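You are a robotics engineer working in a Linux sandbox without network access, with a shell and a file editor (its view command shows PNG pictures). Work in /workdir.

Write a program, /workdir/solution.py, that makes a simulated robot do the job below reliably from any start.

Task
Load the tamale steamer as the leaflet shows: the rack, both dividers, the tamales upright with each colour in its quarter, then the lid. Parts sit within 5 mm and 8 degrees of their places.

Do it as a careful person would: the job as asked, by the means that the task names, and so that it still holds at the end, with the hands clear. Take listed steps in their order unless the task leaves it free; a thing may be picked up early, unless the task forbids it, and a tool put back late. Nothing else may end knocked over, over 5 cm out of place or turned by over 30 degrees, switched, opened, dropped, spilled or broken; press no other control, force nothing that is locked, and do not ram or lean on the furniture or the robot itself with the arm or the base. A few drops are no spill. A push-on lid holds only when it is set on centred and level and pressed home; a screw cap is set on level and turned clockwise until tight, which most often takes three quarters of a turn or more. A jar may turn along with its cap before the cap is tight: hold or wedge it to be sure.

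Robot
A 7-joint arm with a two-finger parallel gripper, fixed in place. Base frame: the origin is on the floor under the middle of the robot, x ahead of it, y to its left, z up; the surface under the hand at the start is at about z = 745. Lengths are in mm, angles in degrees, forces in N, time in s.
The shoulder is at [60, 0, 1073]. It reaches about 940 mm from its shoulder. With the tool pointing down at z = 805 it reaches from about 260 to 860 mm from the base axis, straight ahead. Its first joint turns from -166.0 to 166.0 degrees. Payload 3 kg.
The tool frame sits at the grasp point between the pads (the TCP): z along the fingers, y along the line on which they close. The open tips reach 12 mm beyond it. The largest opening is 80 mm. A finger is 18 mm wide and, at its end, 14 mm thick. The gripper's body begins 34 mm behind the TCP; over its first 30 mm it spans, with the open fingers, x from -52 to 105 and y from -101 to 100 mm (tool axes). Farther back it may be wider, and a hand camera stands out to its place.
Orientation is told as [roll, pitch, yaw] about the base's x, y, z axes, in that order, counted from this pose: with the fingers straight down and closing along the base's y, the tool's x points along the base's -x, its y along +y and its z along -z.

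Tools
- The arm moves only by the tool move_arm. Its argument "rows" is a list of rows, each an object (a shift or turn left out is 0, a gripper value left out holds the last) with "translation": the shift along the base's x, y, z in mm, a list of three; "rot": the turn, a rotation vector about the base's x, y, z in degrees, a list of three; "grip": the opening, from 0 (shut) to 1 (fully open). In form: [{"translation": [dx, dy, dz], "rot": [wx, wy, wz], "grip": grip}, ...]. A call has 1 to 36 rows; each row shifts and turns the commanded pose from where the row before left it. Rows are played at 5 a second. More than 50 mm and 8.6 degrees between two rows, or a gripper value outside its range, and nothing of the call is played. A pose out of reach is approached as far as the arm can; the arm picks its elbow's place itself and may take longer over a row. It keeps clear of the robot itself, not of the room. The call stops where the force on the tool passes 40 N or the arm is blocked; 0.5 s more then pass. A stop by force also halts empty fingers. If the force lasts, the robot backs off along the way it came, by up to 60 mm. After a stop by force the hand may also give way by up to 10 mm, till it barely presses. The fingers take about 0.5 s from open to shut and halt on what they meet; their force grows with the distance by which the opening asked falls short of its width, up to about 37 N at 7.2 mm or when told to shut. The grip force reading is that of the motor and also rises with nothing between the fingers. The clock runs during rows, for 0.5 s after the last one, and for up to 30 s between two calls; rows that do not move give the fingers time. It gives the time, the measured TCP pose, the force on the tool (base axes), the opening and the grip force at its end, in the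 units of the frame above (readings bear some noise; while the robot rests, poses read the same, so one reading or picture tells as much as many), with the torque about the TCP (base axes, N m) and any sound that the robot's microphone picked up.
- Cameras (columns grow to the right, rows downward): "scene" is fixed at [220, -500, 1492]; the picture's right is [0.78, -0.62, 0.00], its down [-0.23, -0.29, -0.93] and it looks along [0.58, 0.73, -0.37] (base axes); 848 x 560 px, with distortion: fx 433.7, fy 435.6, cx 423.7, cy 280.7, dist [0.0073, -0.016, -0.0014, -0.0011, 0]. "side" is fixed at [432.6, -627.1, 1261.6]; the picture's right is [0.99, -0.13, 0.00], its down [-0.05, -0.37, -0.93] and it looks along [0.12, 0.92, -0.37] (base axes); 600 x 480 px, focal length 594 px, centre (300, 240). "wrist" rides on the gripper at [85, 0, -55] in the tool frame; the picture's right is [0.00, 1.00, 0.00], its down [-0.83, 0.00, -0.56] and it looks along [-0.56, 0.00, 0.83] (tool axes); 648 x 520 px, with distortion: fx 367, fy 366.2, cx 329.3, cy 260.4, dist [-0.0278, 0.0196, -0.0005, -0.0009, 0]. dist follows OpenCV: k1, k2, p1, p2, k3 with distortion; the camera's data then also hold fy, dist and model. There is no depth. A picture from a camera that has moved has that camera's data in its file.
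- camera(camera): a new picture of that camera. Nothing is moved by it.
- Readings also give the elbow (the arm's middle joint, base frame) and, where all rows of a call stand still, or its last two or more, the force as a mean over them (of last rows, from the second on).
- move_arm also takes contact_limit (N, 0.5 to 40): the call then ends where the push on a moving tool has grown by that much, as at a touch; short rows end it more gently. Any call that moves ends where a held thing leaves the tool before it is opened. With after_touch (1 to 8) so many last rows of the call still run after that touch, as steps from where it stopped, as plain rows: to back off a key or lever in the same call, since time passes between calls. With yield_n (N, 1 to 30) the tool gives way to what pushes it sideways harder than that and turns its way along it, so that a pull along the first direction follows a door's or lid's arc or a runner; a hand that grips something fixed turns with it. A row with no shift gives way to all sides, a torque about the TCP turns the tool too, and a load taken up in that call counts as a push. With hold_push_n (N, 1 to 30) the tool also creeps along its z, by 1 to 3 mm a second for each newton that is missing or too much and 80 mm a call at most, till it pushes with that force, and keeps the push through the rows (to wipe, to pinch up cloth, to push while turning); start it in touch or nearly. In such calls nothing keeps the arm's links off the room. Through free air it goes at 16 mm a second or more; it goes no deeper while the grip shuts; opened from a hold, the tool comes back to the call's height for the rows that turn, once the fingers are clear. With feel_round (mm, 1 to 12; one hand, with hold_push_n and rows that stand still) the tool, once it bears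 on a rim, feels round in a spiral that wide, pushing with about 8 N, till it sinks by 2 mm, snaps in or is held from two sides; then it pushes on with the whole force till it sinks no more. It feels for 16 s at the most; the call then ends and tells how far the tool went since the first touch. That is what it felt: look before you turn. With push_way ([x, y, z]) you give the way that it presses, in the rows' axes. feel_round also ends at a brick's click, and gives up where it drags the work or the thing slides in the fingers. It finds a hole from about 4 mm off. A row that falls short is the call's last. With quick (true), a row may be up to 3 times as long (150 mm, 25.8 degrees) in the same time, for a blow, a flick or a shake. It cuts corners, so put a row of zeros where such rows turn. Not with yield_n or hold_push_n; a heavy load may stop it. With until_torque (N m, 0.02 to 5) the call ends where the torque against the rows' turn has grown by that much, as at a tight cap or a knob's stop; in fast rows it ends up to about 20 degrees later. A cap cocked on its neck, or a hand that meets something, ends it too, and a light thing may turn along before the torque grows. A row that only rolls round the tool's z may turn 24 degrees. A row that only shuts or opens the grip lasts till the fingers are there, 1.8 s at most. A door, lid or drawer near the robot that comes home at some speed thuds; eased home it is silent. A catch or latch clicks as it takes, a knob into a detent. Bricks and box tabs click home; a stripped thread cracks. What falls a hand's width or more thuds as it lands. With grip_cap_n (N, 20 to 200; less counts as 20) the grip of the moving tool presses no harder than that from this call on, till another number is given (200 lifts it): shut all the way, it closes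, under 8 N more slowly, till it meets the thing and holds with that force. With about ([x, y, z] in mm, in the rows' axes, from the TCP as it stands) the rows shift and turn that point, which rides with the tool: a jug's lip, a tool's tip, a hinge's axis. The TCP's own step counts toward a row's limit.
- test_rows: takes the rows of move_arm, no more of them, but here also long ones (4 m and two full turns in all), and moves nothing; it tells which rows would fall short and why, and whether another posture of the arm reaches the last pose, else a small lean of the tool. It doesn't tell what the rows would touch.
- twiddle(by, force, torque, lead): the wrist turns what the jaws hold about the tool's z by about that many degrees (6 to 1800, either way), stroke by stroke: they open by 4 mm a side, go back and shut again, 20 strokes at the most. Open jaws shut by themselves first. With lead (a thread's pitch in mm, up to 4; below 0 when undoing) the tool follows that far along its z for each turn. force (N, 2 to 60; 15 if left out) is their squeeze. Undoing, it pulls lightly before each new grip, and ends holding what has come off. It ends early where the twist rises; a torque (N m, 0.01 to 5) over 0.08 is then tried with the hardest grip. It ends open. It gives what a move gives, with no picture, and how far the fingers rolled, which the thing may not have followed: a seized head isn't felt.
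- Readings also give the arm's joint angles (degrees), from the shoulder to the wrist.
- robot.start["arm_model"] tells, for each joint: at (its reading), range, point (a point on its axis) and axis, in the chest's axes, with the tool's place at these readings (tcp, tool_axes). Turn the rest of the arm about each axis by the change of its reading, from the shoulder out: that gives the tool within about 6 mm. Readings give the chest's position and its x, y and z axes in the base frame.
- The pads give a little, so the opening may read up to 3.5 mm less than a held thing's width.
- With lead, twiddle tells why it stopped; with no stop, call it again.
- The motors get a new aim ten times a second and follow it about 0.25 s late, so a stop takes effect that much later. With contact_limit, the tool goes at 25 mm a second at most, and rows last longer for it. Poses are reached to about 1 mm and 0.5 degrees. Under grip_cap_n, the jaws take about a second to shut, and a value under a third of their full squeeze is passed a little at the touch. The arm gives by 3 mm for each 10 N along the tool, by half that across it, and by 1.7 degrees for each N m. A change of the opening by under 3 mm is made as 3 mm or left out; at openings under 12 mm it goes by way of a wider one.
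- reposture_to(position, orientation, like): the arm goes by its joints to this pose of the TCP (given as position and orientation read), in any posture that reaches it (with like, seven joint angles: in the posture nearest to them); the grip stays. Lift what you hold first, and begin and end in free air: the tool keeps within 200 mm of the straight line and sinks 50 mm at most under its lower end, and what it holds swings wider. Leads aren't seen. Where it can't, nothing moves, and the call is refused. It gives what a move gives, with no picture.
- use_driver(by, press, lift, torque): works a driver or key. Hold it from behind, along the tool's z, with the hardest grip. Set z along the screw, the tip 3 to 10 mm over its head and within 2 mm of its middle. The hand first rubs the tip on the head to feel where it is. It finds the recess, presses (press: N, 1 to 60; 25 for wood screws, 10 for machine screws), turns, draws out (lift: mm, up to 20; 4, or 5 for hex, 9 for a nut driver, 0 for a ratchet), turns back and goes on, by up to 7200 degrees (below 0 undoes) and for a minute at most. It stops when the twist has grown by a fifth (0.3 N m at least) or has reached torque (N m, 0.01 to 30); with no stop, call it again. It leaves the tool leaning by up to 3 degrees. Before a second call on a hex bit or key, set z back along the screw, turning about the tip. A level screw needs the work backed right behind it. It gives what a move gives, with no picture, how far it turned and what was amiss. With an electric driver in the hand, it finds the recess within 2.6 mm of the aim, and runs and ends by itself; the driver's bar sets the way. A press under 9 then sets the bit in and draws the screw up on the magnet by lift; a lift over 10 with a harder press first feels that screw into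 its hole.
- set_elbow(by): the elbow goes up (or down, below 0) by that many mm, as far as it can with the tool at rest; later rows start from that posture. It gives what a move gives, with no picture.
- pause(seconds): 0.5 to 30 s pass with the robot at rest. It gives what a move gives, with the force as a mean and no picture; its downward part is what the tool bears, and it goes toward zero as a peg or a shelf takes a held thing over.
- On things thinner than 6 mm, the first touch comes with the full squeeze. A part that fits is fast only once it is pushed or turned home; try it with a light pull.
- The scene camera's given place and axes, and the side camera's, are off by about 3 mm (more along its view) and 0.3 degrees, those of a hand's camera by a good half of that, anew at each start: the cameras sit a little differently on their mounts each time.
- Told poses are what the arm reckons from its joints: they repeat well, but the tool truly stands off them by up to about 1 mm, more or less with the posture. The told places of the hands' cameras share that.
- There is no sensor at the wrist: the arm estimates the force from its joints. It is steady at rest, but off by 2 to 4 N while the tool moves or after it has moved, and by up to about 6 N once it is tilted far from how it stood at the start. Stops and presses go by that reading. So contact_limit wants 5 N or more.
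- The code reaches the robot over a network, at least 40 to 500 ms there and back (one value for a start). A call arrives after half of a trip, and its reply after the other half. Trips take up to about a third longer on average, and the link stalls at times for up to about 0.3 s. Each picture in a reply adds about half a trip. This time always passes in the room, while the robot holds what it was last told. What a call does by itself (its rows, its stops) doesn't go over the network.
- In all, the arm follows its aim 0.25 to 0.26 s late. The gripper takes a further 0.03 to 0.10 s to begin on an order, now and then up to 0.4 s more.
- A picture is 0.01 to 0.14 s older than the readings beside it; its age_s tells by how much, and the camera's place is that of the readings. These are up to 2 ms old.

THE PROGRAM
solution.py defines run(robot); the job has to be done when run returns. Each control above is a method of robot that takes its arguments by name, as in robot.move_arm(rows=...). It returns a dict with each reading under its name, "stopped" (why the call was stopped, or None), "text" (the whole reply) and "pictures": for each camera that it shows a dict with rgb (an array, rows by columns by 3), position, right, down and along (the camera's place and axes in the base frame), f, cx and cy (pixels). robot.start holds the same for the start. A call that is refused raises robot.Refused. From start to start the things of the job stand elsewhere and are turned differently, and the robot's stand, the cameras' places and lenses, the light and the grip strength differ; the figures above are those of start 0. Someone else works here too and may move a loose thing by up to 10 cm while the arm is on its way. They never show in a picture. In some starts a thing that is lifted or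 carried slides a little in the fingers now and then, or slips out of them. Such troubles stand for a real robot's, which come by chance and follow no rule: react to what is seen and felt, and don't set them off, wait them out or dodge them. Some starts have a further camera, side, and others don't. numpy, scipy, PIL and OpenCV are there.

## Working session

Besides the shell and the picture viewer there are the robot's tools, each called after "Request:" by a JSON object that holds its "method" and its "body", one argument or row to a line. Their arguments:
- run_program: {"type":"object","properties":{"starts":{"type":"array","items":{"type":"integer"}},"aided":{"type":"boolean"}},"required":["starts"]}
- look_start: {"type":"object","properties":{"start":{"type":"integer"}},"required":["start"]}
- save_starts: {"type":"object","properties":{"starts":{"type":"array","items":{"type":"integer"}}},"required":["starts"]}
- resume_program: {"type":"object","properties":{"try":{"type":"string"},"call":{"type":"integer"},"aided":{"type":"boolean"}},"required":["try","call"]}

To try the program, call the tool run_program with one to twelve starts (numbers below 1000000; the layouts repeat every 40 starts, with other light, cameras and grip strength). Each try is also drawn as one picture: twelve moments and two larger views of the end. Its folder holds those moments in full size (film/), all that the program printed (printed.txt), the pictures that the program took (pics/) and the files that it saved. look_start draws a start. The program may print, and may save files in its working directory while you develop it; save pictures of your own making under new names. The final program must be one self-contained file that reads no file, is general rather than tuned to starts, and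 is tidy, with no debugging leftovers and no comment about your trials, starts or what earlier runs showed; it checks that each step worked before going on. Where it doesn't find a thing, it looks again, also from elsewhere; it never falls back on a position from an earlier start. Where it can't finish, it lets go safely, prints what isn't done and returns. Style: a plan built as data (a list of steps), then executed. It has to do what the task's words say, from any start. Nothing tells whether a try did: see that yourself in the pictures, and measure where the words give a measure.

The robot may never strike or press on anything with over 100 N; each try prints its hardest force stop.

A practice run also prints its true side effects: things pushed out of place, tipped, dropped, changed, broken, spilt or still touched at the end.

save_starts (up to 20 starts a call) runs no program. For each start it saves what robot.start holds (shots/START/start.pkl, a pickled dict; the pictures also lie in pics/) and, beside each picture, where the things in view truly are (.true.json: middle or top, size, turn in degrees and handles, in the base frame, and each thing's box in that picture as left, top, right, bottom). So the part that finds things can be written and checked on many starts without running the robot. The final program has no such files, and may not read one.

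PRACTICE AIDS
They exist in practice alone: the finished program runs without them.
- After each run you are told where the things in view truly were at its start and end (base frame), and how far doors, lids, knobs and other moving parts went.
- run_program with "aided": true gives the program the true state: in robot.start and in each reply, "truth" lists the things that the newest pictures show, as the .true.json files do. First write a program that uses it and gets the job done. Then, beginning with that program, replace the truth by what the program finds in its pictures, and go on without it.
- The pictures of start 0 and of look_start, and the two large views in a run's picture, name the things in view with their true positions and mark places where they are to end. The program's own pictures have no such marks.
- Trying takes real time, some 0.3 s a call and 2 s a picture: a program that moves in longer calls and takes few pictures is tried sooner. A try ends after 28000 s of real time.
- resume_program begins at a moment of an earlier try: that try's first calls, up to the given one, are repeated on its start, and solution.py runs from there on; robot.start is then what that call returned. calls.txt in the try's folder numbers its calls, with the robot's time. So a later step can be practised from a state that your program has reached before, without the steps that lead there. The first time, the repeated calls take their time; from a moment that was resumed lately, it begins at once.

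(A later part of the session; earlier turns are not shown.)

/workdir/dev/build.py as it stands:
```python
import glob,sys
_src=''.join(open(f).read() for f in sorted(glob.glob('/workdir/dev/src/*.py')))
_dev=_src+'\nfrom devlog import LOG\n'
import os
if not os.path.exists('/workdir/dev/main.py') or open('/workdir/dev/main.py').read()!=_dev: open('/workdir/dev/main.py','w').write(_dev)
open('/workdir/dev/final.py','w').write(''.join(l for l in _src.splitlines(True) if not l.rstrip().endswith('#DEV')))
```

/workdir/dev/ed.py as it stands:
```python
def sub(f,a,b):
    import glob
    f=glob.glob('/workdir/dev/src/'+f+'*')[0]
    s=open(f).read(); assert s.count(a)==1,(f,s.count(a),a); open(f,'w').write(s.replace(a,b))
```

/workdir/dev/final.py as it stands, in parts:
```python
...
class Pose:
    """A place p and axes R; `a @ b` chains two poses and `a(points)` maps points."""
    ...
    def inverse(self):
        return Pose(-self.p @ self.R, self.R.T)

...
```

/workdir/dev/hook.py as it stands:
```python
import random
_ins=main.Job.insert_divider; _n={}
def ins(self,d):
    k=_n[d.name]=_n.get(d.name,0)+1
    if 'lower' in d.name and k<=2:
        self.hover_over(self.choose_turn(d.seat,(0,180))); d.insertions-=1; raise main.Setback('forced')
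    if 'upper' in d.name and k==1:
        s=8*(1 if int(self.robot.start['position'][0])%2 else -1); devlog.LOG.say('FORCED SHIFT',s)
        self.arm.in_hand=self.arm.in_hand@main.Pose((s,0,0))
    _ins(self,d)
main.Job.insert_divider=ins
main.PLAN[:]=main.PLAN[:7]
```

```bash
cd /workdir/dev; rm hook.py; cat > entry.py <<'E'
import re,glob,sys,numpy as np
np.set_printoptions(precision=1,suppress=True,linewidth=200)
E={'lower':[],'upper':[]}
for f in sorted(sum([glob.glob(f'/workdir/runs/{p}_*/log.txt') for p in sys.argv[1:]],[])):
    seen=set(); ep=None
    for l in open(f):
        m=re.match(r'\[\d+\] pot \[.*true \[(.*?)\].*moved \[(.*?)\]',l)
        if m and not prev.startswith('held'): ep=np.array(m[1].split(),float)[:2]
        m=re.match(r'\[\d+\] held (\w+) divider \[.*?\] yaw (\S+).*true \[(.*?)\]',l)
        if m and m[1] not in seen:
            seen.add(m[1]); a=np.radians(float(m[2])); e=ep-np.array(m[3].split(),float)[:2]
            E[m[1]].append((e@[np.cos(a),np.sin(a)],e@[-np.sin(a),np.cos(a)]))
        if '  mv' not in l: prev=l.split('] ',1)[1]
for k,v in E.items(): v=np.array(v); print(k,len(v),'sd',v.std(0),'along',np.sort(abs(v[:,0]))[-8:],'across',np.sort(abs(v[:,1]))[-8:])
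E
python3 entry.py 021 022 023 024; for s in 61 65 66 42; do echo == $s; sed -n '/FORCED/,$p' ../runs/025_start$s/log.txt | cut -c1-120 | grep -v -e pot | head -9; done; sed -n '/forced/,/upper divider in/p' ../runs/025_start66/log.txt | cut -c1-150 | sed -n '10,32p'
```

```text
lower 43 sd [0.9 1.1] along [1.3 1.4 1.4 1.5 1.6 2.  2.  2.3] across [1.6 1.6 1.6 1.7 1.8 1.8 1.9 2.5]
upper 42 sd [1.6 1.1] along [2.4 2.6 2.7 2.9 3.  3.  3.3 5.2] across [1.7 1.8 1.8 1.9 2.  2.1 2.1 2.2]
== 61
[112] FORCED SHIFT -8
[114]   mv [410.4 281.9 991.7] err [ 0.2 -0.1 -0.3] 0.22 F [-2.5 -0.5  0.8] gap 1.60 q [ 48 -11  -9 143  -2  47  -5] D38
[115] held upper divider [430.1 301.7 955.7] yaw -135.1 tilt 0.2 | true [ 6.1  4.7 -0.3] dyaw -0.1 tilt 0 slid [0. 0. 0.
[116]   mv [410.3 282.  991.7] err [ 0.6 -0.5  0. ] 0.22 F [-2.4 -0.5  0.9] gap 1.60 q [ 48 -11  -9 143  -2  47  -5] D38
[117]   mv [409.3 283.  969.1] err [-0.4  0.5  4.1] 0.22 F [-0.4 -1.3  0.8] gap 1.60 q [ 48  -8  -9 144  -2  44  -4] D37
[118]   mv [409.6 282.8 977.2] err [ 0.3 -0.2  0.1] 0.00 F [-0.3  0.   0.6] gap 1.60 q [ 48  -9  -9 144  -2  45  -4] D37
[119]   mv [410.  282.5 968.6] err [0.3 0.  3.6] 0.14 F [-0.8  0.2  0. ] gap 1.60 q [ 48  -8  -9 144  -2  44  -4] D376 b
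[120]   mv [410.  282.  976.3] err [ 0.  -0.5 -0.3] 0.10 F [ 0.2 -0.2  0.5] gap 1.60 q [ 48  -9  -9 144  -2  45  -4] D37
[120] SETBACK something is in the way, 4 mm above the goal
== 65
[128] FORCED SHIFT 8
[130]   mv [553.  -88.8 992. ] err [0.9 0.1 0. ] 0.30 F [-2.1 -1.   0.5] gap 1.80 q [ 44  -3 -54 133  -4  49  -8] D433 b
[131] held upper divider [564.8 -88.7 955.9] yaw -179.7 tilt 0.3 | true [-6.2  0.3 -0.1] dyaw 0.3 tilt 0 slid [ 0. -0.  
[132]   mv [553.  -88.8 992. ] err [ 0.9 -0.2  0. ] 0.30 F [-2.1 -0.9  0.6] gap 1.80 q [ 44  -3 -54 133  -4  49  -8] D43
[133]   mv [552.4 -89.1 966.3] err [ 0.3 -0.5  1.3] 1.00 F [-1.  -0.1  4.9] gap 1.80 q [ 44   0 -54 136   0  43 -11] D42
[134]   mv [551.2 -88.8 951.5] err [-0.6 -0.2  1. ] 0.52 F [-3.7  0.9  6. ] gap 1.80 q [ 43   2 -53 136   3  42 -13] D41
[135]   mv [552.2 -89.4 912.7] err [ 0.4 -0.8 19.2] 0.22 F [-1.8 -2.6 -0.9] gap 1.80 q [ 45  11 -55 137  15  38 -21] D41
[136]   mv [552.2 -89.2 921.3] err [0.  0.2 0.6] 0.81 F [-2.8 -0.6 -0.8] gap 1.80 q [ 46  10 -56 136  12  40 -20] D418 b
[137]   mv [552.1 -88.6 912.3] err [ 0.3  0.  18.8] 0.21 F [-2.5 -0.7  0.5] gap 1.80 q [ 45  11 -54 136  15  38 -21] D41
== 66
[113] FORCED SHIFT 8
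[115]   mv [413.1 372.5 992.3] err [-0.1 -0.1  0.3] 0.49 F [-1.7 -0.2 -0.8] gap 1.80 q [ -4   0  51 131   0  49 -10] D44
[116] held upper divider [419.6 382.3 956.2] yaw -123.8 tilt 0.3 | true [-4.4 -5.7  0.2] dyaw 0.2 tilt 1 slid [ 0. -0. -
[117]   mv [413.1 372.5 992. ] err [ 0.4 -0.4 -0.3] 0.34 F [-1.5 -0.4 -0.9] gap 1.80 q [ -4   0  51 131   0  49  -9] D44
[118]   mv [412.4 374.  966.3] err [-0.3  1.1  1.3] 0.61 F [-2.1 -2.   3.6] gap 1.80 q [ -4   3  50 133  -4  44  -6] D43
[119]   mv [413.8 373.7 950.6] err [ 0.5 -0.1  0.1] 0.26 F [-0.9 -2.7  2. ] gap 1.80 q [ -3   6  50 133  -7  43  -4] D43
[120]   mv [413.4 374.3 914.4] err [ 0.1  0.5 20.9] 0.33 F [ 0.5  0.  -1.3] gap 1.80 q [ -3  12  50 134 -15  38   2] D42
[121]   mv [413.6 373.8 923.1] err [ 0.2 -0.5  0.7] 0.50 F [-0.1 -0.1 -1. ] gap 1.80 q [ -4  11  50 134 -13  40   0] D43
[122]   mv [414.  374.3 913.8] err [ 0.7  0.5 20.3] 0.19 F [-0.5 -1.   0. ] gap 1.80 q [ -3  13  49 134 -15  39   2] D42
== 42
[113] FORCED SHIFT -8
[115]   mv [478.5 423.  997. ] err [ 0.2 -0.5 -0.4] 0.54 F [ 0.4 -0.6 -1.3] gap 1.70 q [ 44   7   1 125   0  34   1] D47
[116] held upper divider [498.2 442.7 955.5] yaw -135.5 tilt 0.4 | true [6.2 6.7 0.5] dyaw 0.5 tilt 0 slid [-0. -0. -0.]
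[117]   mv [477.5 424.4 996.5] err [ 0.2 -0.2 -0.5] 0.23 F [ 1.1 -0.3 -1. ] gap 1.70 q [ 44   7   1 126  -1  33   1] D47
[118]   mv [478.  425.  972.7] err [0.7 0.4 2.3] 0.15 F [1.8 0.9 4.1] gap 1.90 q [ 44  10   1 126  -1  30   1] D467 bend
[119]   mv [477.8 425.4 958.9] err [0.5 0.7 3. ] 0.20 F [3.9 1.8 5.5] gap 1.90 q [ 44  11   2 127  -1  28   1] D465 bend
[120]   mv [477.6 424.2 932.7] err [ 0.3 -0.5 33.8] 0.14 F [ 1.1  0.3 -1.2] gap 1.90 q [ 47  14  -2 128   0  25   0] D46
[121]   mv [476.6 423.6 939.5] err [-1.  -0.6 -1.2] 0.14 F [ 0.8 -0.8 -3. ] gap 1.90 q [ 47  13  -2 128   0  26   0] D46
[122]   mv [477.1 423.9 932. ] err [-0.2 -0.8 33.1] 0.10 F [ 0.6 -0.8 -1.5] gap 1.90 q [ 47  14  -2 128   0  25   0] D46
[69]   mv [243.7 663.2 879.8] err [ 0.6  0.4 -0.2] 0.29 F [ 1.   0.4 -0.8] gap 1.80 q [ 44  44  37  92 -31  54 -44] D601 bend50 roll0 tw61   
[70]   mv [243.7 663.2 880.1] err [0.6 0.4 0.1] 0.29 F [ 1.1  0.4 -0.8] gap 1.80 q [ 44  44  37  92 -31  54 -44] D601 bend50 roll0 tw61   
[71]   mv [242.8 663.7 835.2] err [-0.3  0.9  4.2] 0.25 F [-0.2 -0.4  0.2] gap 1.80 q [ 46  48  34  92 -33  50 -42] D601 bend45 roll0 tw60 {'contact_l
[72]   mv [242.  662.9 835.1] err [-0.8 -0.8 -0.1] 0.00 F [-0.1  0.2 -0.2] gap 21.90 q [ 46  48  34  92 -33  50 -42] D600 bend45 roll0 tw60 {'grip': 2
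[73]   mv [242.4 663.  880.1] err [0.4 0.1 0. ] 0.00 F [ 0.5 -0.4  0.1] gap 21.90 q [ 45  44  36  93 -30  54 -43] D599 bend49 roll0 tw60   
[75]   mv [ 234.7  638.4 1031.8] err [-0.3 -0.3 -0.6] 0.46 F [ 1.   0.3 -1.7] gap 21.90 q [  12   27   65  118  -53   25 -144] D487 bend15 roll0 tw179
[76]   mv [ 234.8  638.4 1031.9] err [0.1 0.  0.1] 0.00 F [ 1.   0.3 -1.7] gap 80.10 q [  12   27   65  118  -53   25 -144] D487 bend15 roll0 tw179 {'
[77] relocated lower divider [244.6 661.9 799. ] yaw -45.0 tilt 0.0 | true [ 0.6 -0.1  0. ] dyaw -0.0 tilt 0
[79]   mv [ 396.1  458.  1037. ] err [-46.6  52.7  -0.6] 49.57 F [-1.1  0.2 -0.8] gap 80.10 q [ 11  21  47 101  -9  81 -33] D576 bend80 roll4 tw43   
[80]   mv [ 442.8  406.1 1039. ] err [0.1 0.8 1.4] 0.21 F [-0.9 -0.8  0.9] gap 80.10 q [ 19  28  35  88 -12 100   9] D619 bend81 roll0 tw-0   
[81] pot [419.8 382.7 821.5] yaw -34.2 tilt 0.0 | true [-1.2  1.7  0.5] dyaw -0.2 tilt 0 moved [ 0.1 -0.   0. ] q 0.55
[82] grip lower divider load [0. 0. 0.] 1.53 [ 0.  0. 81.] D600 bend45 roll0 tw61
[83]   mv [230.8 612.4 918.7] err [ 0.4  0.  -0.3] 0.16 F [-1.  -0.3  0.9] gap 80.10 q [ 30  36  50 106 -34  54 -39] D550 bend47 roll0 tw61   
[84] hover lower divider [242.7 664.4 799. ] yaw -45.0 tilt 0.0 | true [-1.3  2.4  0. ] dyaw -0.0 tilt 0 moved [-1.9  2.5  0. ]
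[85]   mv [230.9 612.4 918.9] err [0.1 0.  0.2] 0.00 F [-1.  -0.3  0.9] gap 22.50 q [ 30  36  50 106 -34  54 -39] D550 bend47 roll0 tw61 {'grip': np.f
[86]   mv [242.5 664.5 919.1] err [-0.2  0.1  0.2] 0.14 F [ 0.2 -1.1 -1. ] gap 22.50 q [ 38  44  46  92 -36  60 -41] D603 bend53 roll0 tw60   
[87]   mv [242.3 664.1 869.7] err [-0.4 -0.3 -0.3] 0.24 F [-0.8  0.2  0.2] gap 22.50 q [ 40  48  43  92 -38  55 -39] D600 bend48 roll0 tw60   
[88]   mv [243.1 664.2 834.8] err [ 0.4 -0.2 -0.2] 0.17 F [-0.1  0.8  1.4] gap 22.50 q [ 40  52  42  91 -41  53 -38] D601 bend45 roll0 tw60 {'contact_
[89]   mv [242.9 664.  834.9] err [-0.2 -0.2  0.1] 0.14 F [-0.5 -0.1  1.7] gap 1.80 q [ 40  52  42  91 -41  53 -38] D601 bend45 roll0 tw60 {'grip': 0}
[90]   mv [243.4 663.8 865. ] err [ 0.5 -0.2  0.1] 0.14 F [-0.6 -0.6 -0.5] gap 1.80 q [ 39  49  44  92 -39  55 -39] D600 bend48 roll0 tw60   
[92]   mv [420.1 382.8 992.4] err [0.3 0.1 0.4] 0.26 F [-0.2  1.8 -0.9] gap 1.80 q [-20   5  67 129  -6  50 -95] D456 bend50 roll0 tw99   
[93] held lower divider [420.1 382.7 956.4] yaw -34.3 tilt 0.2 | true [-0.9  0.7 -0.6] dyaw -0.3 tilt 0 slid [-0.  0. -0.] [ 0.  0. -0.]
[93] pot [419.6 382.9 821.5] yaw -34.2 tilt 0.0 | true [-1.4  1.9  0.5] dyaw -0.2 tilt 0 moved [-0.2  0.2  0. ] q 0.56
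```

```bash
cd /workdir/dev; python3 - <<'E'
from ed import sub
sub('60','''        Further tries feel for the slot a little to either side."""
''','''        The end far from the grip gets more room, as a touch on the rim there would swivel the divider
        unfelt. Further tries feel for the slot a little to either side."""
''')
sub('60','entry = slot @ Pose((-lengthwise, 0, 0))','entry = slot @ Pose((0.06 * arm.in_hand.inverse.p[0] - lengthwise, 0, 0))')
E
python3 build.py; ls hook.py
```

```text
ls: cannot access 'hook.py': No such file or directory
```

Request:
{"method": "run_program", "body": {
  "starts": [69,70,71,72,73,74,75,76,77,78,79,130],
  "aided": true
}}

```text
start 69: the program ran to its end; ended at 688 s after 369 calls; force stops 0; side effects: none; picture: runs/026_start69/film.png
truly, at the start (base frame, mm): small tamale pot middle [451.0, 334.0, 821.0], turned 136.0 degrees; steamer rack middle [124.0, 533.0, 786.0], turned -8.0 degrees; lower divider middle [282.0, 693.0, 799.0], turned -44.0 degrees; upper divider middle [316.0, 729.0, 799.0], turned -44.0 degrees; frozen green tamale middle [407.0, 519.0, 804.0], turned -149.0 degrees; frozen green tamale middle [564.0, 266.0, 804.0], turned -44.0 degrees; frozen red tamale middle [257.0, 419.0, 804.0], turned 179.0 degrees; frozen red tamale middle [426.0, 778.0, 795.0], turned -41.0 degrees; frozen pink tamale middle [661.0, 372.0, 804.0], turned 3.0 degrees; frozen pink tamale middle [327.0, 495.0, 804.0], turned -44.0 degrees; frozen yellow tamale middle [537.0, 159.0, 804.0], turned -55.0 degrees; frozen yellow tamale middle [779.0, 304.0, 804.0], turned 150.0 degrees; glass steamer lid middle [705.0, 181.0, 777.0], turned -44.0 degrees
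truly, at the end (base frame, mm): small tamale pot middle [451.0, 334.0, 821.0], turned 136.0 degrees; steamer rack middle [451.0, 334.0, 794.0], turned -44.0 degrees; lower divider middle [450.0, 334.0, 827.0], turned -44.0 degrees; upper divider middle [450.0, 333.0, 827.0], turned -134.0 degrees; frozen green tamale middle [507.0, 358.0, 832.0], turned -166.0 degrees; frozen green tamale middle [507.0, 314.0, 832.0], turned -34.0 degrees; frozen red tamale middle [472.0, 390.0, 832.0], turned -141.0 degrees; frozen red tamale middle [429.0, 390.0, 832.0], turned 36.0 degrees; frozen pink tamale middle [396.0, 310.0, 832.0], turned 1.0 degrees; frozen pink tamale middle [395.0, 355.0, 832.0], turned -122.0 degrees; frozen yellow tamale middle [430.0, 278.0, 832.0], turned -27.0 degrees; frozen yellow tamale middle [474.0, 279.0, 832.0], turned -124.0 degrees; glass steamer lid middle [451.0, 333.0, 905.0], turned -57.0 degrees; blue board middle [471.0, 406.0, 760.0], turned -44.0 degrees; steamer leaflet middle [706.0, 641.0, 878.0], turned -43.0 degrees
put the rack in: the rack slipped out of the fingers
stand the second yellow tamale in: the yellow tamale slipped out of the fingers
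The steamer is loaded.

start 70: the program ran to its end; ended at 632 s after 324 calls; force stops 0; side effects: none; picture: runs/026_start70/film.png
truly, at the start (base frame, mm): small tamale pot middle [569.0, -108.0, 821.0], turned 90.0 degrees; steamer rack middle [485.0, 225.0, 790.0], turned 146.0 degrees; lower divider middle [640.0, 195.0, 799.0], turned -90.0 degrees; upper divider middle [690.0, 195.0, 799.0], turned -90.0 degrees; frozen green tamale middle [616.0, 63.0, 804.0], turned 91.0 degrees; frozen green tamale middle [537.0, -323.0, 804.0], turned 44.0 degrees; frozen red tamale middle [418.0, 54.0, 804.0], turned 47.0 degrees; frozen red tamale middle [711.0, 76.0, 804.0], turned -95.0 degrees; frozen pink tamale middle [615.0, -291.0, 804.0], turned -65.0 degrees; frozen pink tamale middle [530.0, 55.0, 804.0], turned -107.0 degrees; frozen yellow tamale middle [422.0, -240.0, 804.0], turned -136.0 degrees; frozen yellow tamale middle [684.0, -336.0, 804.0], turned 3.0 degrees; glass steamer lid middle [565.0, -465.0, 777.0], turned -90.0 degrees
truly, at the end (base frame, mm): small tamale pot middle [569.0, -108.0, 821.0], turned 90.0 degrees; steamer rack middle [571.0, -108.0, 794.0], turned 179.0 degrees; lower divider middle [572.0, -109.0, 827.0], turned -91.0 degrees; upper divider middle [572.0, -109.0, 827.0], turned -180.0 degrees; frozen green tamale middle [593.0, -164.0, 832.0], turned 172.0 degrees; frozen green tamale middle [625.0, -133.0, 832.0], turned 56.0 degrees; frozen red tamale middle [624.0, -86.0, 832.0], turned 100.0 degrees; frozen red tamale middle [594.0, -54.0, 832.0], turned 3.0 degrees; frozen pink tamale middle [513.0, -84.0, 832.0], turned -43.0 degrees; frozen pink tamale middle [547.0,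 -52.0, 832.0], turned -114.0 degrees; frozen yellow tamale middle [514.0, -132.0, 832.0], turned -82.0 degrees; frozen yellow tamale middle [545.0, -163.0, 832.0], turned 110.0 degrees; glass steamer lid middle [568.0, -108.0, 905.0], turned -91.0 degrees; blue board middle [565.0, -140.0, 760.0], turned -90.0 degrees; steamer leaflet middle [843.0, -194.0, 878.0], turned -86.0 degrees
put the lid on: the lid slipped out of the fingers
The steamer is loaded.

start 71: the program ran to its end; ended at 595 s after 344 calls; force stops 0; side effects: none; picture: runs/026_start71/film.png
truly, at the start (base frame, mm): small tamale pot middle [463.0, 336.0, 821.0], turned -45.0 degrees; steamer rack middle [116.0, 496.0, 786.0], turned 147.0 degrees; lower divider middle [279.0, 626.0, 799.0], turned -45.0 degrees; upper divider middle [315.0, 661.0, 799.0], turned -45.0 degrees; frozen green tamale middle [414.0, 482.0, 804.0], turned -10.0 degrees; frozen green tamale middle [509.0, 195.0, 804.0], turned 40.0 degrees; frozen red tamale middle [183.0, 357.0, 795.0], turned -172.0 degrees; frozen red tamale middle [397.0, 554.0, 804.0], turned 126.0 degrees; frozen pink tamale middle [605.0, 245.0, 804.0], turned -45.0 degrees; frozen pink tamale middle [321.0, 427.0, 804.0], turned -45.0 degrees; frozen yellow tamale middle [644.0, 302.0, 804.0], turned 81.0 degrees; frozen yellow tamale middle [486.0, 15.0, 763.0], turned 136.0 degrees; glass steamer lid middle [704.0, 153.0, 777.0], turned 39.0 degrees; blue board middle [463.0, 336.0, 760.0], turned -45.0 degrees
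truly, at the end (base frame, mm): small tamale pot middle [463.0, 337.0, 821.0], turned -45.0 degrees; steamer rack middle [464.0, 339.0, 794.0], turned 135.0 degrees; lower divider middle [463.0, 339.0, 827.0], turned -45.0 degrees; upper divider middle [464.0, 338.0, 827.0], turned -135.0 degrees; frozen green tamale middle [518.0, 359.0, 832.0], turned -40.0 degrees; frozen green tamale middle [518.0, 315.0, 832.0], turned 85.0 degrees; frozen red tamale middle [486.0, 392.0, 832.0], turned -134.0 degrees; frozen red tamale middle [442.0, 392.0, 832.0], turned -143.0 degrees; frozen pink tamale middle [406.0, 316.0, 832.0], turned -111.0 degrees; frozen pink tamale middle [407.0, 360.0, 832.0], turned -48.0 degrees; frozen yellow tamale middle [441.0, 281.0, 832.0], turned 132.0 degrees; frozen yellow tamale middle [485.0, 282.0, 832.0], turned 84.0 degrees; glass steamer lid middle [462.0, 336.0, 905.0], turned 53.0 degrees; blue board middle [463.0, 336.0, 760.0], turned -45.0 degrees; steamer leaflet middle [723.0, 570.0, 878.0], turned -29.0 degrees
The steamer is loaded.

start 72: the program ran to its end; ended at 685 s after 336 calls; force stops 0; side effects: none; picture: runs/026_start72/film.png
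truly, at the start (base frame, mm): small tamale pot middle [578.0, 370.0, 821.0], turned -45.0 degrees; steamer rack middle [270.0, 593.0, 790.0], turned 89.0 degrees; lower divider middle [394.0, 659.0, 799.0], turned -45.0 degrees; upper divider middle [429.0, 695.0, 799.0], turned -45.0 degrees; frozen green tamale middle [582.0, 713.0, 795.0], turned 52.0 degrees; frozen green tamale middle [614.0, 207.0, 804.0], turned -77.0 degrees; frozen red tamale middle [376.0, 371.0, 804.0], turned 160.0 degrees; frozen red tamale middle [509.0, 534.0, 804.0], turned -45.0 degrees; frozen pink tamale middle [721.0, 279.0, 804.0], turned -45.0 degrees; frozen pink tamale middle [436.0, 461.0, 804.0], turned -45.0 degrees; frozen yellow tamale middle [684.0, 73.0, 804.0], turned -87.0 degrees; frozen yellow tamale middle [764.0, 338.0, 804.0], turned 172.0 degrees; glass steamer lid middle [809.0, 141.0, 777.0], turned -45.0 degrees
truly, at the end (base frame, mm): small tamale pot middle [578.0, 370.0, 821.0], turned -45.0 degrees; steamer rack middle [579.0, 373.0, 794.0], turned 45.0 degrees; lower divider middle [579.0, 373.0, 827.0], turned -45.0 degrees; upper divider middle [579.0, 372.0, 827.0], turned -135.0 degrees; frozen green tamale middle [633.0, 393.0, 832.0], turned -124.0 degrees; frozen green tamale middle [633.0, 348.0, 832.0], turned -56.0 degrees; frozen red tamale middle [601.0, 428.0, 832.0], turned 39.0 degrees; frozen red tamale middle [556.0, 426.0, 832.0], turned -63.0 degrees; frozen pink tamale middle [523.0, 349.0, 832.0], turned 174.0 degrees; frozen pink tamale middle [524.0, 391.0, 832.0], turned -36.0 degrees; frozen yellow tamale middle [557.0, 315.0, 832.0], turned -169.0 degrees; frozen yellow tamale middle [600.0, 315.0, 832.0], turned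 121.0 degrees; glass steamer lid middle [580.0, 369.0, 905.0], turned -59.0 degrees; blue board middle [578.0, 370.0, 760.0], turned -45.0 degrees; steamer leaflet middle [854.0, 584.0, 878.0], turned -55.0 degrees
The steamer is loaded.

start 73: the program ran to its end; ended at 649 s after 360 calls; force stops 0; side effects: none; picture: runs/026_start73/film.png
truly, at the start (base frame, mm): small tamale pot middle [534.0, 336.0, 821.0], turned -45.0 degrees; steamer rack middle [209.0, 619.0, 786.0], turned 133.0 degrees; lower divider middle [350.0, 626.0, 799.0], turned -45.0 degrees; upper divider middle [385.0, 661.0, 799.0], turned -45.0 degrees; frozen green tamale middle [433.0, 495.0, 804.0], turned -34.0 degrees; frozen green tamale middle [604.0, 65.0, 804.0], turned -102.0 degrees; frozen red tamale middle [290.0, 438.0, 804.0], turned 122.0 degrees; frozen red tamale middle [532.0, 533.0, 804.0], turned -160.0 degrees; frozen pink tamale middle [676.0, 245.0, 804.0], turned -45.0 degrees; frozen pink tamale middle [372.0, 444.0, 804.0], turned -115.0 degrees; frozen yellow tamale middle [548.0, 168.0, 804.0], turned -118.0 degrees; frozen yellow tamale middle [660.0, 129.0, 804.0], turned 180.0 degrees; glass steamer lid middle [840.0, 161.0, 777.0], turned -35.0 degrees
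truly, at the end (base frame, mm): small tamale pot middle [534.0, 336.0, 821.0], turned -45.0 degrees; steamer rack middle [534.0, 339.0, 794.0], turned 135.0 degrees; lower divider middle [535.0, 339.0, 827.0], turned -45.0 degrees; upper divider middle [536.0, 339.0, 827.0], turned -135.0 degrees; frozen green tamale middle [588.0, 357.0, 832.0], turned -59.0 degrees; frozen green tamale middle [590.0, 315.0, 832.0], turned -143.0 degrees; frozen red tamale middle [555.0, 392.0, 832.0], turned -179.0 degrees; frozen red tamale middle [511.0, 394.0, 832.0], turned -73.0 degrees; frozen pink tamale middle [477.0, 315.0, 832.0], turned -111.0 degrees; frozen pink tamale middle [479.0, 359.0, 832.0], turned -139.0 degrees; frozen yellow tamale middle [512.0, 282.0, 832.0], turned -98.0 degrees; frozen yellow tamale middle [555.0, 280.0, 832.0], turned -110.0 degrees; glass steamer lid middle [532.0, 336.0, 905.0], turned -50.0 degrees; blue board middle [534.0, 336.0, 760.0], turned -45.0 degrees; steamer leaflet middle [724.0, 645.0, 878.0], turned -35.0 degrees
stand the first green tamale in: the green tamale slipped out of the fingers
stand the second yellow tamale in: the yellow tamale does not sit in its place
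The steamer is loaded.

start 74: the program ran to its end; ended at 625 s after 322 calls; force stops 0; side effects: none; picture: runs/026_start74/film.png
truly, at the start (base frame, mm): small tamale pot middle [569.0, 371.0, 821.0], turned -45.0 degrees; steamer rack middle [223.0, 558.0, 786.0], turned -69.0 degrees; lower divider middle [385.0, 661.0, 799.0], turned -45.0 degrees; upper divider middle [421.0, 697.0, 799.0], turned -45.0 degrees; frozen green tamale middle [534.0, 581.0, 804.0], turned 44.0 degrees; frozen green tamale middle [625.0, 107.0, 804.0], turned 9.0 degrees; frozen red tamale middle [310.0, 359.0, 795.0], turned 55.0 degrees; frozen red tamale middle [416.0, 542.0, 804.0], turned 135.0 degrees; frozen pink tamale middle [854.0, 290.0, 804.0], turned -18.0 degrees; frozen pink tamale middle [427.0, 462.0, 804.0], turned -45.0 degrees; frozen yellow tamale middle [708.0, 310.0, 804.0], turned -4.0 degrees; frozen yellow tamale middle [779.0, 344.0, 804.0], turned 92.0 degrees; glass steamer lid middle [799.0, 141.0, 777.0], turned -45.0 degrees; blue board middle [569.0, 371.0, 760.0], turned -45.0 degrees
truly, at the end (base frame, mm): small tamale pot middle [569.0, 371.0, 821.0], turned -45.0 degrees; steamer rack middle [572.0, 373.0, 794.0], turned -45.0 degrees; lower divider middle [572.0, 373.0, 827.0], turned -45.0 degrees; upper divider middle [572.0, 373.0, 827.0], turned -135.0 degrees; frozen green tamale middle [626.0, 393.0, 832.0], turned 14.0 degrees; frozen green tamale middle [625.0, 350.0, 832.0], turned 77.0 degrees; frozen red tamale middle [592.0, 426.0, 832.0], turned 64.0 degrees; frozen red tamale middle [548.0, 426.0, 832.0], turned -162.0 degrees; frozen pink tamale middle [513.0, 351.0, 832.0], turned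 0.0 degrees; frozen pink tamale middle [514.0, 392.0, 832.0], turned -48.0 degrees; frozen yellow tamale middle [548.0, 315.0, 832.0], turned 77.0 degrees; frozen yellow tamale middle [591.0, 315.0, 832.0], turned 152.0 degrees; glass steamer lid middle [571.0, 371.0, 905.0], turned -30.0 degrees; blue board middle [569.0, 371.0, 760.0], turned -45.0 degrees; steamer leaflet middle [751.0, 619.0, 878.0], turned -38.0 degrees
The steamer is loaded.

start 75: the program ran to its end; ended at 672 s after 346 calls; force stops 0; side effects: none; picture: runs/026_start75/film.png
truly, at the start (base frame, mm): small tamale pot middle [477.0, 349.0, 821.0], turned 128.0 degrees; steamer rack middle [156.0, 612.0, 786.0], turned -31.0 degrees; lower divider middle [315.0, 661.0, 799.0], turned -45.0 degrees; upper divider middle [350.0, 696.0, 799.0], turned -45.0 degrees; frozen green tamale middle [402.0, 534.0, 804.0], turned -74.0 degrees; frozen green tamale middle [564.0, 116.0, 804.0], turned 140.0 degrees; frozen red tamale middle [286.0, 454.0, 804.0], turned 79.0 degrees; frozen red tamale middle [471.0, 564.0, 804.0], turned -23.0 degrees; frozen pink tamale middle [581.0, 216.0, 804.0], turned 22.0 degrees; frozen pink tamale middle [331.0, 495.0, 804.0], turned 137.0 degrees; frozen yellow tamale middle [836.0, 349.0, 763.0], turned -46.0 degrees; frozen yellow tamale middle [656.0, 418.0, 804.0], turned 134.0 degrees; glass steamer lid middle [728.0, 141.0, 777.0], turned -45.0 degrees
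truly, at the end (base frame, mm): small tamale pot middle [477.0, 349.0, 821.0], turned 128.0 degrees; steamer rack middle [477.0, 349.0, 794.0], turned -52.0 degrees; lower divider middle [476.0, 348.0, 827.0], turned -52.0 degrees; upper divider middle [476.0, 349.0, 827.0], turned -142.0 degrees; frozen green tamale middle [536.0, 363.0, 832.0], turned -100.0 degrees; frozen green tamale middle [529.0, 318.0, 832.0], turned 88.0 degrees; frozen red tamale middle [505.0, 400.0, 832.0], turned 120.0 degrees; frozen red tamale middle [465.0, 406.0, 832.0], turned 59.0 degrees; frozen pink tamale middle [426.0, 378.0, 832.0], turned 95.0 degrees; frozen pink tamale middle [419.0, 335.0, 832.0], turned 157.0 degrees; frozen yellow tamale middle [492.0, 290.0, 832.0], turned -37.0 degrees; frozen yellow tamale middle [449.0, 295.0, 832.0], turned 148.0 degrees; glass steamer lid middle [478.0, 348.0, 905.0], turned -37.0 degrees; blue board middle [499.0, 371.0, 760.0], turned -45.0 degrees; steamer leaflet middle [682.0, 647.0, 878.0], turned -45.0 degrees
The steamer is loaded.

start 76: the program ran to its end; ended at 844 s after 394 calls; force stops 0; side effects: none; picture: runs/026_start76/film.png
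truly, at the start (base frame, mm): small tamale pot middle [476.0, 22.0, 821.0], turned 98.0 degrees; steamer rack middle [386.0, 382.0, 786.0], turned 125.0 degrees; lower divider middle [590.0, 345.0, 799.0], turned -90.0 degrees; upper divider middle [640.0, 345.0, 799.0], turned -90.0 degrees; frozen green tamale middle [551.0, 175.0, 804.0], turned -90.0 degrees; frozen green tamale middle [443.0, -169.0, 804.0], turned 89.0 degrees; frozen red tamale middle [373.0, 172.0, 804.0], turned 92.0 degrees; frozen red tamale middle [649.0, 210.0, 804.0], turned 105.0 degrees; frozen pink tamale middle [513.0, -130.0, 804.0], turned -110.0 degrees; frozen pink tamale middle [479.0, 175.0, 804.0], turned -90.0 degrees; frozen yellow tamale middle [294.0, -197.0, 763.0], turned 87.0 degrees; frozen yellow tamale middle [637.0, -160.0, 804.0], turned -116.0 degrees; glass steamer lid middle [486.0, -338.0, 777.0], turned 177.0 degrees; blue board middle [515.0, 10.0, 760.0], turned -90.0 degrees
truly, at the end (base frame, mm): small tamale pot middle [476.0, 22.0, 821.0], turned 98.0 degrees; steamer rack middle [477.0, 22.0, 794.0], turned 98.0 degrees; lower divider middle [478.0, 22.0, 827.0], turned -82.0 degrees; upper divider middle [478.0, 22.0, 827.0], turned -172.0 degrees; frozen green tamale middle [534.0, 6.0, 832.0], turned -114.0 degrees; frozen green tamale middle [510.0, -29.0, 832.0], turned 14.0 degrees; frozen red tamale middle [528.0, 53.0, 832.0], turned 151.0 degrees; frozen red tamale middle [491.0, 80.0, 832.0], turned -163.0 degrees; frozen pink tamale middle [419.0, 38.0, 832.0], turned 147.0 degrees; frozen pink tamale middle [446.0, 72.0, 832.0], turned -13.0 degrees; frozen yellow tamale middle [461.0, -35.0, 832.0], turned 18.0 degrees; frozen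 yellow tamale middle [426.0, -10.0, 832.0], turned -69.0 degrees; glass steamer lid middle [477.0, 20.0, 905.0], turned -175.0 degrees; blue board middle [515.0, 10.0, 760.0], turned -90.0 degrees; steamer leaflet middle [819.0, -38.0, 878.0], turned -94.0 degrees
put the rack in: the rack slipped out of the fingers
stand the first green tamale in: the green tamale slipped out of the fingers
stand the second red tamale in: the red tamale slipped out of the fingers
The steamer is loaded.

start 77: the program ran to its end; ended at 644 s after 306 calls; force stops 0; side effects: none; picture: runs/026_start77/film.png
truly, at the start (base frame, mm): small tamale pot middle [615.0, -140.0, 821.0], turned -90.0 degrees; steamer rack middle [538.0, 292.0, 786.0], turned -152.0 degrees; lower divider middle [690.0, 195.0, 799.0], turned -90.0 degrees; upper divider middle [740.0, 195.0, 799.0], turned -90.0 degrees; frozen green tamale middle [681.0, 3.0, 804.0], turned 121.0 degrees; frozen green tamale middle [648.0, -285.0, 804.0], turned -74.0 degrees; frozen red tamale middle [518.0, -9.0, 804.0], turned -75.0 degrees; frozen red tamale middle [618.0, 129.0, 804.0], turned 150.0 degrees; frozen pink tamale middle [476.0, -392.0, 804.0], turned -144.0 degrees; frozen pink tamale middle [583.0, 55.0, 804.0], turned -104.0 degrees; frozen yellow tamale middle [509.0, -325.0, 804.0], turned -58.0 degrees; frozen yellow tamale middle [746.0, -281.0, 804.0], turned -69.0 degrees; glass steamer lid middle [615.0, -465.0, 777.0], turned -90.0 degrees; blue board middle [615.0, -140.0, 760.0], turned -90.0 degrees
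truly, at the end (base frame, mm): small tamale pot middle [615.0, -140.0, 821.0], turned -90.0 degrees; steamer rack middle [616.0, -140.0, 794.0], turned -180.0 degrees; lower divider middle [616.0, -140.0, 827.0], turned -90.0 degrees; upper divider middle [617.0, -140.0, 827.0], turned 180.0 degrees; frozen green tamale middle [639.0, -195.0, 832.0], turned 31.0 degrees; frozen green tamale middle [669.0, -164.0, 832.0], turned -32.0 degrees; frozen red tamale middle [670.0, -116.0, 832.0], turned -21.0 degrees; frozen red tamale middle [640.0, -85.0, 832.0], turned -105.0 degrees; frozen pink tamale middle [559.0, -116.0, 832.0], turned -135.0 degrees; frozen pink tamale middle [592.0, -84.0, 832.0], turned -122.0 degrees; frozen yellow tamale middle [561.0, -164.0, 832.0], turned -4.0 degrees; frozen yellow tamale middle [590.0, -194.0, 832.0], turned -147.0 degrees; glass steamer lid middle [614.0, -139.0, 905.0], turned -89.0 degrees; blue board middle [615.0, -140.0, 760.0], turned -90.0 degrees; steamer leaflet middle [909.0, -126.0, 878.0], turned -91.0 degrees
The steamer is loaded.

start 78: the program ran to its end; ended at 574 s after 304 calls; force stops 0; side effects: none; picture: runs/026_start78/film.png
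truly, at the start (base frame, mm): small tamale pot middle [428.0, 300.0, 821.0], turned -45.0 degrees; steamer rack middle [111.0, 532.0, 790.0], turned -110.0 degrees; lower divider middle [244.0, 590.0, 799.0], turned -45.0 degrees; upper divider middle [279.0, 626.0, 799.0], turned -45.0 degrees; frozen green tamale middle [372.0, 654.0, 795.0], turned 62.0 degrees; frozen green tamale middle [479.0, 174.0, 804.0], turned -48.0 degrees; frozen red tamale middle [172.0, 284.0, 795.0], turned -152.0 degrees; frozen red tamale middle [354.0, 491.0, 804.0], turned -106.0 degrees; frozen pink tamale middle [555.0, 221.0, 804.0], turned -139.0 degrees; frozen pink tamale middle [286.0, 392.0, 804.0], turned -45.0 degrees; frozen yellow tamale middle [426.0, 114.0, 804.0], turned 122.0 degrees; frozen yellow tamale middle [648.0, 258.0, 804.0], turned 77.0 degrees; glass steamer lid middle [573.0, 3.0, 777.0], turned 139.0 degrees; blue board middle [428.0, 300.0, 760.0], turned -45.0 degrees
truly, at the end (base frame, mm): small tamale pot middle [428.0, 300.0, 821.0], turned -45.0 degrees; steamer rack middle [427.0, 300.0, 794.0], turned -135.0 degrees; lower divider middle [426.0, 300.0, 827.0], turned -45.0 degrees; upper divider middle [425.0, 299.0, 827.0], turned -135.0 degrees; frozen green tamale middle [485.0, 322.0, 832.0], turned 59.0 degrees; frozen green tamale middle [485.0, 278.0, 832.0], turned -38.0 degrees; frozen red tamale middle [450.0, 356.0, 832.0], turned -107.0 degrees; frozen red tamale middle [406.0, 355.0, 832.0], turned -33.0 degrees; frozen pink tamale middle [372.0, 278.0, 832.0], turned -96.0 degrees; frozen pink tamale middle [372.0, 322.0, 832.0], turned -48.0 degrees; frozen yellow tamale middle [405.0, 243.0, 832.0], turned 161.0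 degrees; frozen yellow tamale middle [448.0, 245.0, 832.0], turned 169.0 degrees; glass steamer lid middle [429.0, 300.0, 905.0], turned 152.0 degrees; blue board middle [428.0, 300.0, 760.0], turned -45.0 degrees; steamer leaflet middle [705.0, 459.0, 878.0], turned -45.0 degrees
The steamer is loaded.

start 79: the program ran to its end; ended at 580 s after 307 calls; force stops 0; side effects: none; picture: runs/026_start79/film.png
truly, at the start (base frame, mm): small tamale pot middle [557.0, -193.0, 821.0], turned 108.0 degrees; steamer rack middle [547.0, 153.0, 790.0], turned 168.0 degrees; lower divider middle [692.0, 136.0, 799.0], turned -89.0 degrees; upper divider middle [742.0, 136.0, 799.0], turned -89.0 degrees; frozen green tamale middle [682.0, -6.0, 804.0], turned 17.0 degrees; frozen green tamale middle [492.0, -462.0, 804.0], turned -73.0 degrees; frozen red tamale middle [446.0, 6.0, 795.0], turned 76.0 degrees; frozen red tamale middle [744.0, 10.0, 804.0], turned -86.0 degrees; frozen pink tamale middle [658.0, -365.0, 804.0], turned -89.0 degrees; frozen pink tamale middle [583.0, -36.0, 804.0], turned -89.0 degrees; frozen yellow tamale middle [478.0, -387.0, 804.0], turned 90.0 degrees; frozen yellow tamale middle [730.0, -364.0, 804.0], turned -89.0 degrees; glass steamer lid middle [663.0, -522.0, 777.0], turned 82.0 degrees
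truly, at the end (base frame, mm): small tamale pot middle [557.0, -193.0, 821.0], turned 108.0 degrees; steamer rack middle [557.0, -193.0, 794.0], turned -162.0 degrees; lower divider middle [556.0, -192.0, 827.0], turned -72.0 degrees; upper divider middle [556.0, -193.0, 827.0], turned -162.0 degrees; frozen green tamale middle [596.0, -239.0, 832.0], turned -1.0 degrees; frozen green tamale middle [618.0, -199.0, 832.0], turned -46.0 degrees; frozen red tamale middle [602.0, -153.0, 832.0], turned 148.0 degrees; frozen red tamale middle [562.0, -134.0, 832.0], turned -154.0 degrees; frozen pink tamale middle [498.0, -187.0, 832.0], turned -62.0 degrees; frozen pink tamale middle [517.0, -148.0, 832.0], turned -48.0 degrees; frozen yellow tamale middle [512.0, -234.0, 832.0], turned 145.0 degrees; frozen yellow tamale middle [552.0, -252.0, 832.0], turned -150.0 degrees; glass steamer lid middle [557.0, -194.0, 905.0], turned 70.0 degrees; blue board middle [620.0, -200.0, 760.0], turned -89.0 degrees; steamer leaflet middle [941.0, -96.0, 878.0], turned -76.0 degrees
The steamer is loaded.

start 130: the program ran to its end; ended at 716 s after 380 calls; force stops 0; side effects: none; picture: runs/026_start130/film.png
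truly, at the start (base frame, mm): small tamale pot middle [605.0, 406.0, 821.0], turned -45.0 degrees; steamer rack middle [281.0, 545.0, 786.0], turned -118.0 degrees; lower divider middle [421.0, 696.0, 799.0], turned -45.0 degrees; upper divider middle [456.0, 732.0, 799.0], turned -45.0 degrees; frozen green tamale middle [504.0, 574.0, 804.0], turned -3.0 degrees; frozen green tamale middle [624.0, 241.0, 804.0], turned 41.0 degrees; frozen red tamale middle [398.0, 346.0, 795.0], turned 129.0 degrees; frozen red tamale middle [439.0, 606.0, 804.0], turned -13.0 degrees; frozen pink tamale middle [747.0, 315.0, 804.0], turned -45.0 degrees; frozen pink tamale middle [449.0, 507.0, 804.0], turned 55.0 degrees; frozen yellow tamale middle [660.0, 191.0, 804.0], turned -65.0 degrees; frozen yellow tamale middle [910.0, 305.0, 804.0], turned 173.0 degrees; glass steamer lid middle [817.0, 137.0, 777.0], turned -129.0 degrees
truly, at the end (base frame, mm): small tamale pot middle [605.0, 406.0, 821.0], turned -45.0 degrees; steamer rack middle [605.0, 406.0, 794.0], turned -135.0 degrees; lower divider middle [605.0, 406.0, 827.0], turned -45.0 degrees; upper divider middle [605.0, 407.0, 827.0], turned -135.0 degrees; frozen green tamale middle [661.0, 429.0, 832.0], turned -121.0 degrees; frozen green tamale middle [660.0, 385.0, 832.0], turned 50.0 degrees; frozen red tamale middle [627.0, 463.0, 832.0], turned 13.0 degrees; frozen red tamale middle [584.0, 463.0, 832.0], turned -89.0 degrees; frozen pink tamale middle [549.0, 385.0, 832.0], turned 177.0 degrees; frozen pink tamale middle [548.0, 430.0, 832.0], turned 39.0 degrees; frozen yellow tamale middle [581.0, 351.0, 832.0], turned -158.0 degrees; frozen yellow tamale middle [626.0, 350.0, 832.0], turned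 -80.0 degrees; glass steamer lid middle [607.0, 407.0, 905.0], turned -117.0 degrees; blue board middle [605.0, 406.0, 760.0], turned -45.0 degrees; steamer leaflet middle [797.0, 645.0, 878.0], turned -37.0 degrees
stand the second green tamale in: the green tamale slipped out of the fingers
stand the first red tamale in: the red tamale slipped out of the fingers
The steamer is loaded.
```

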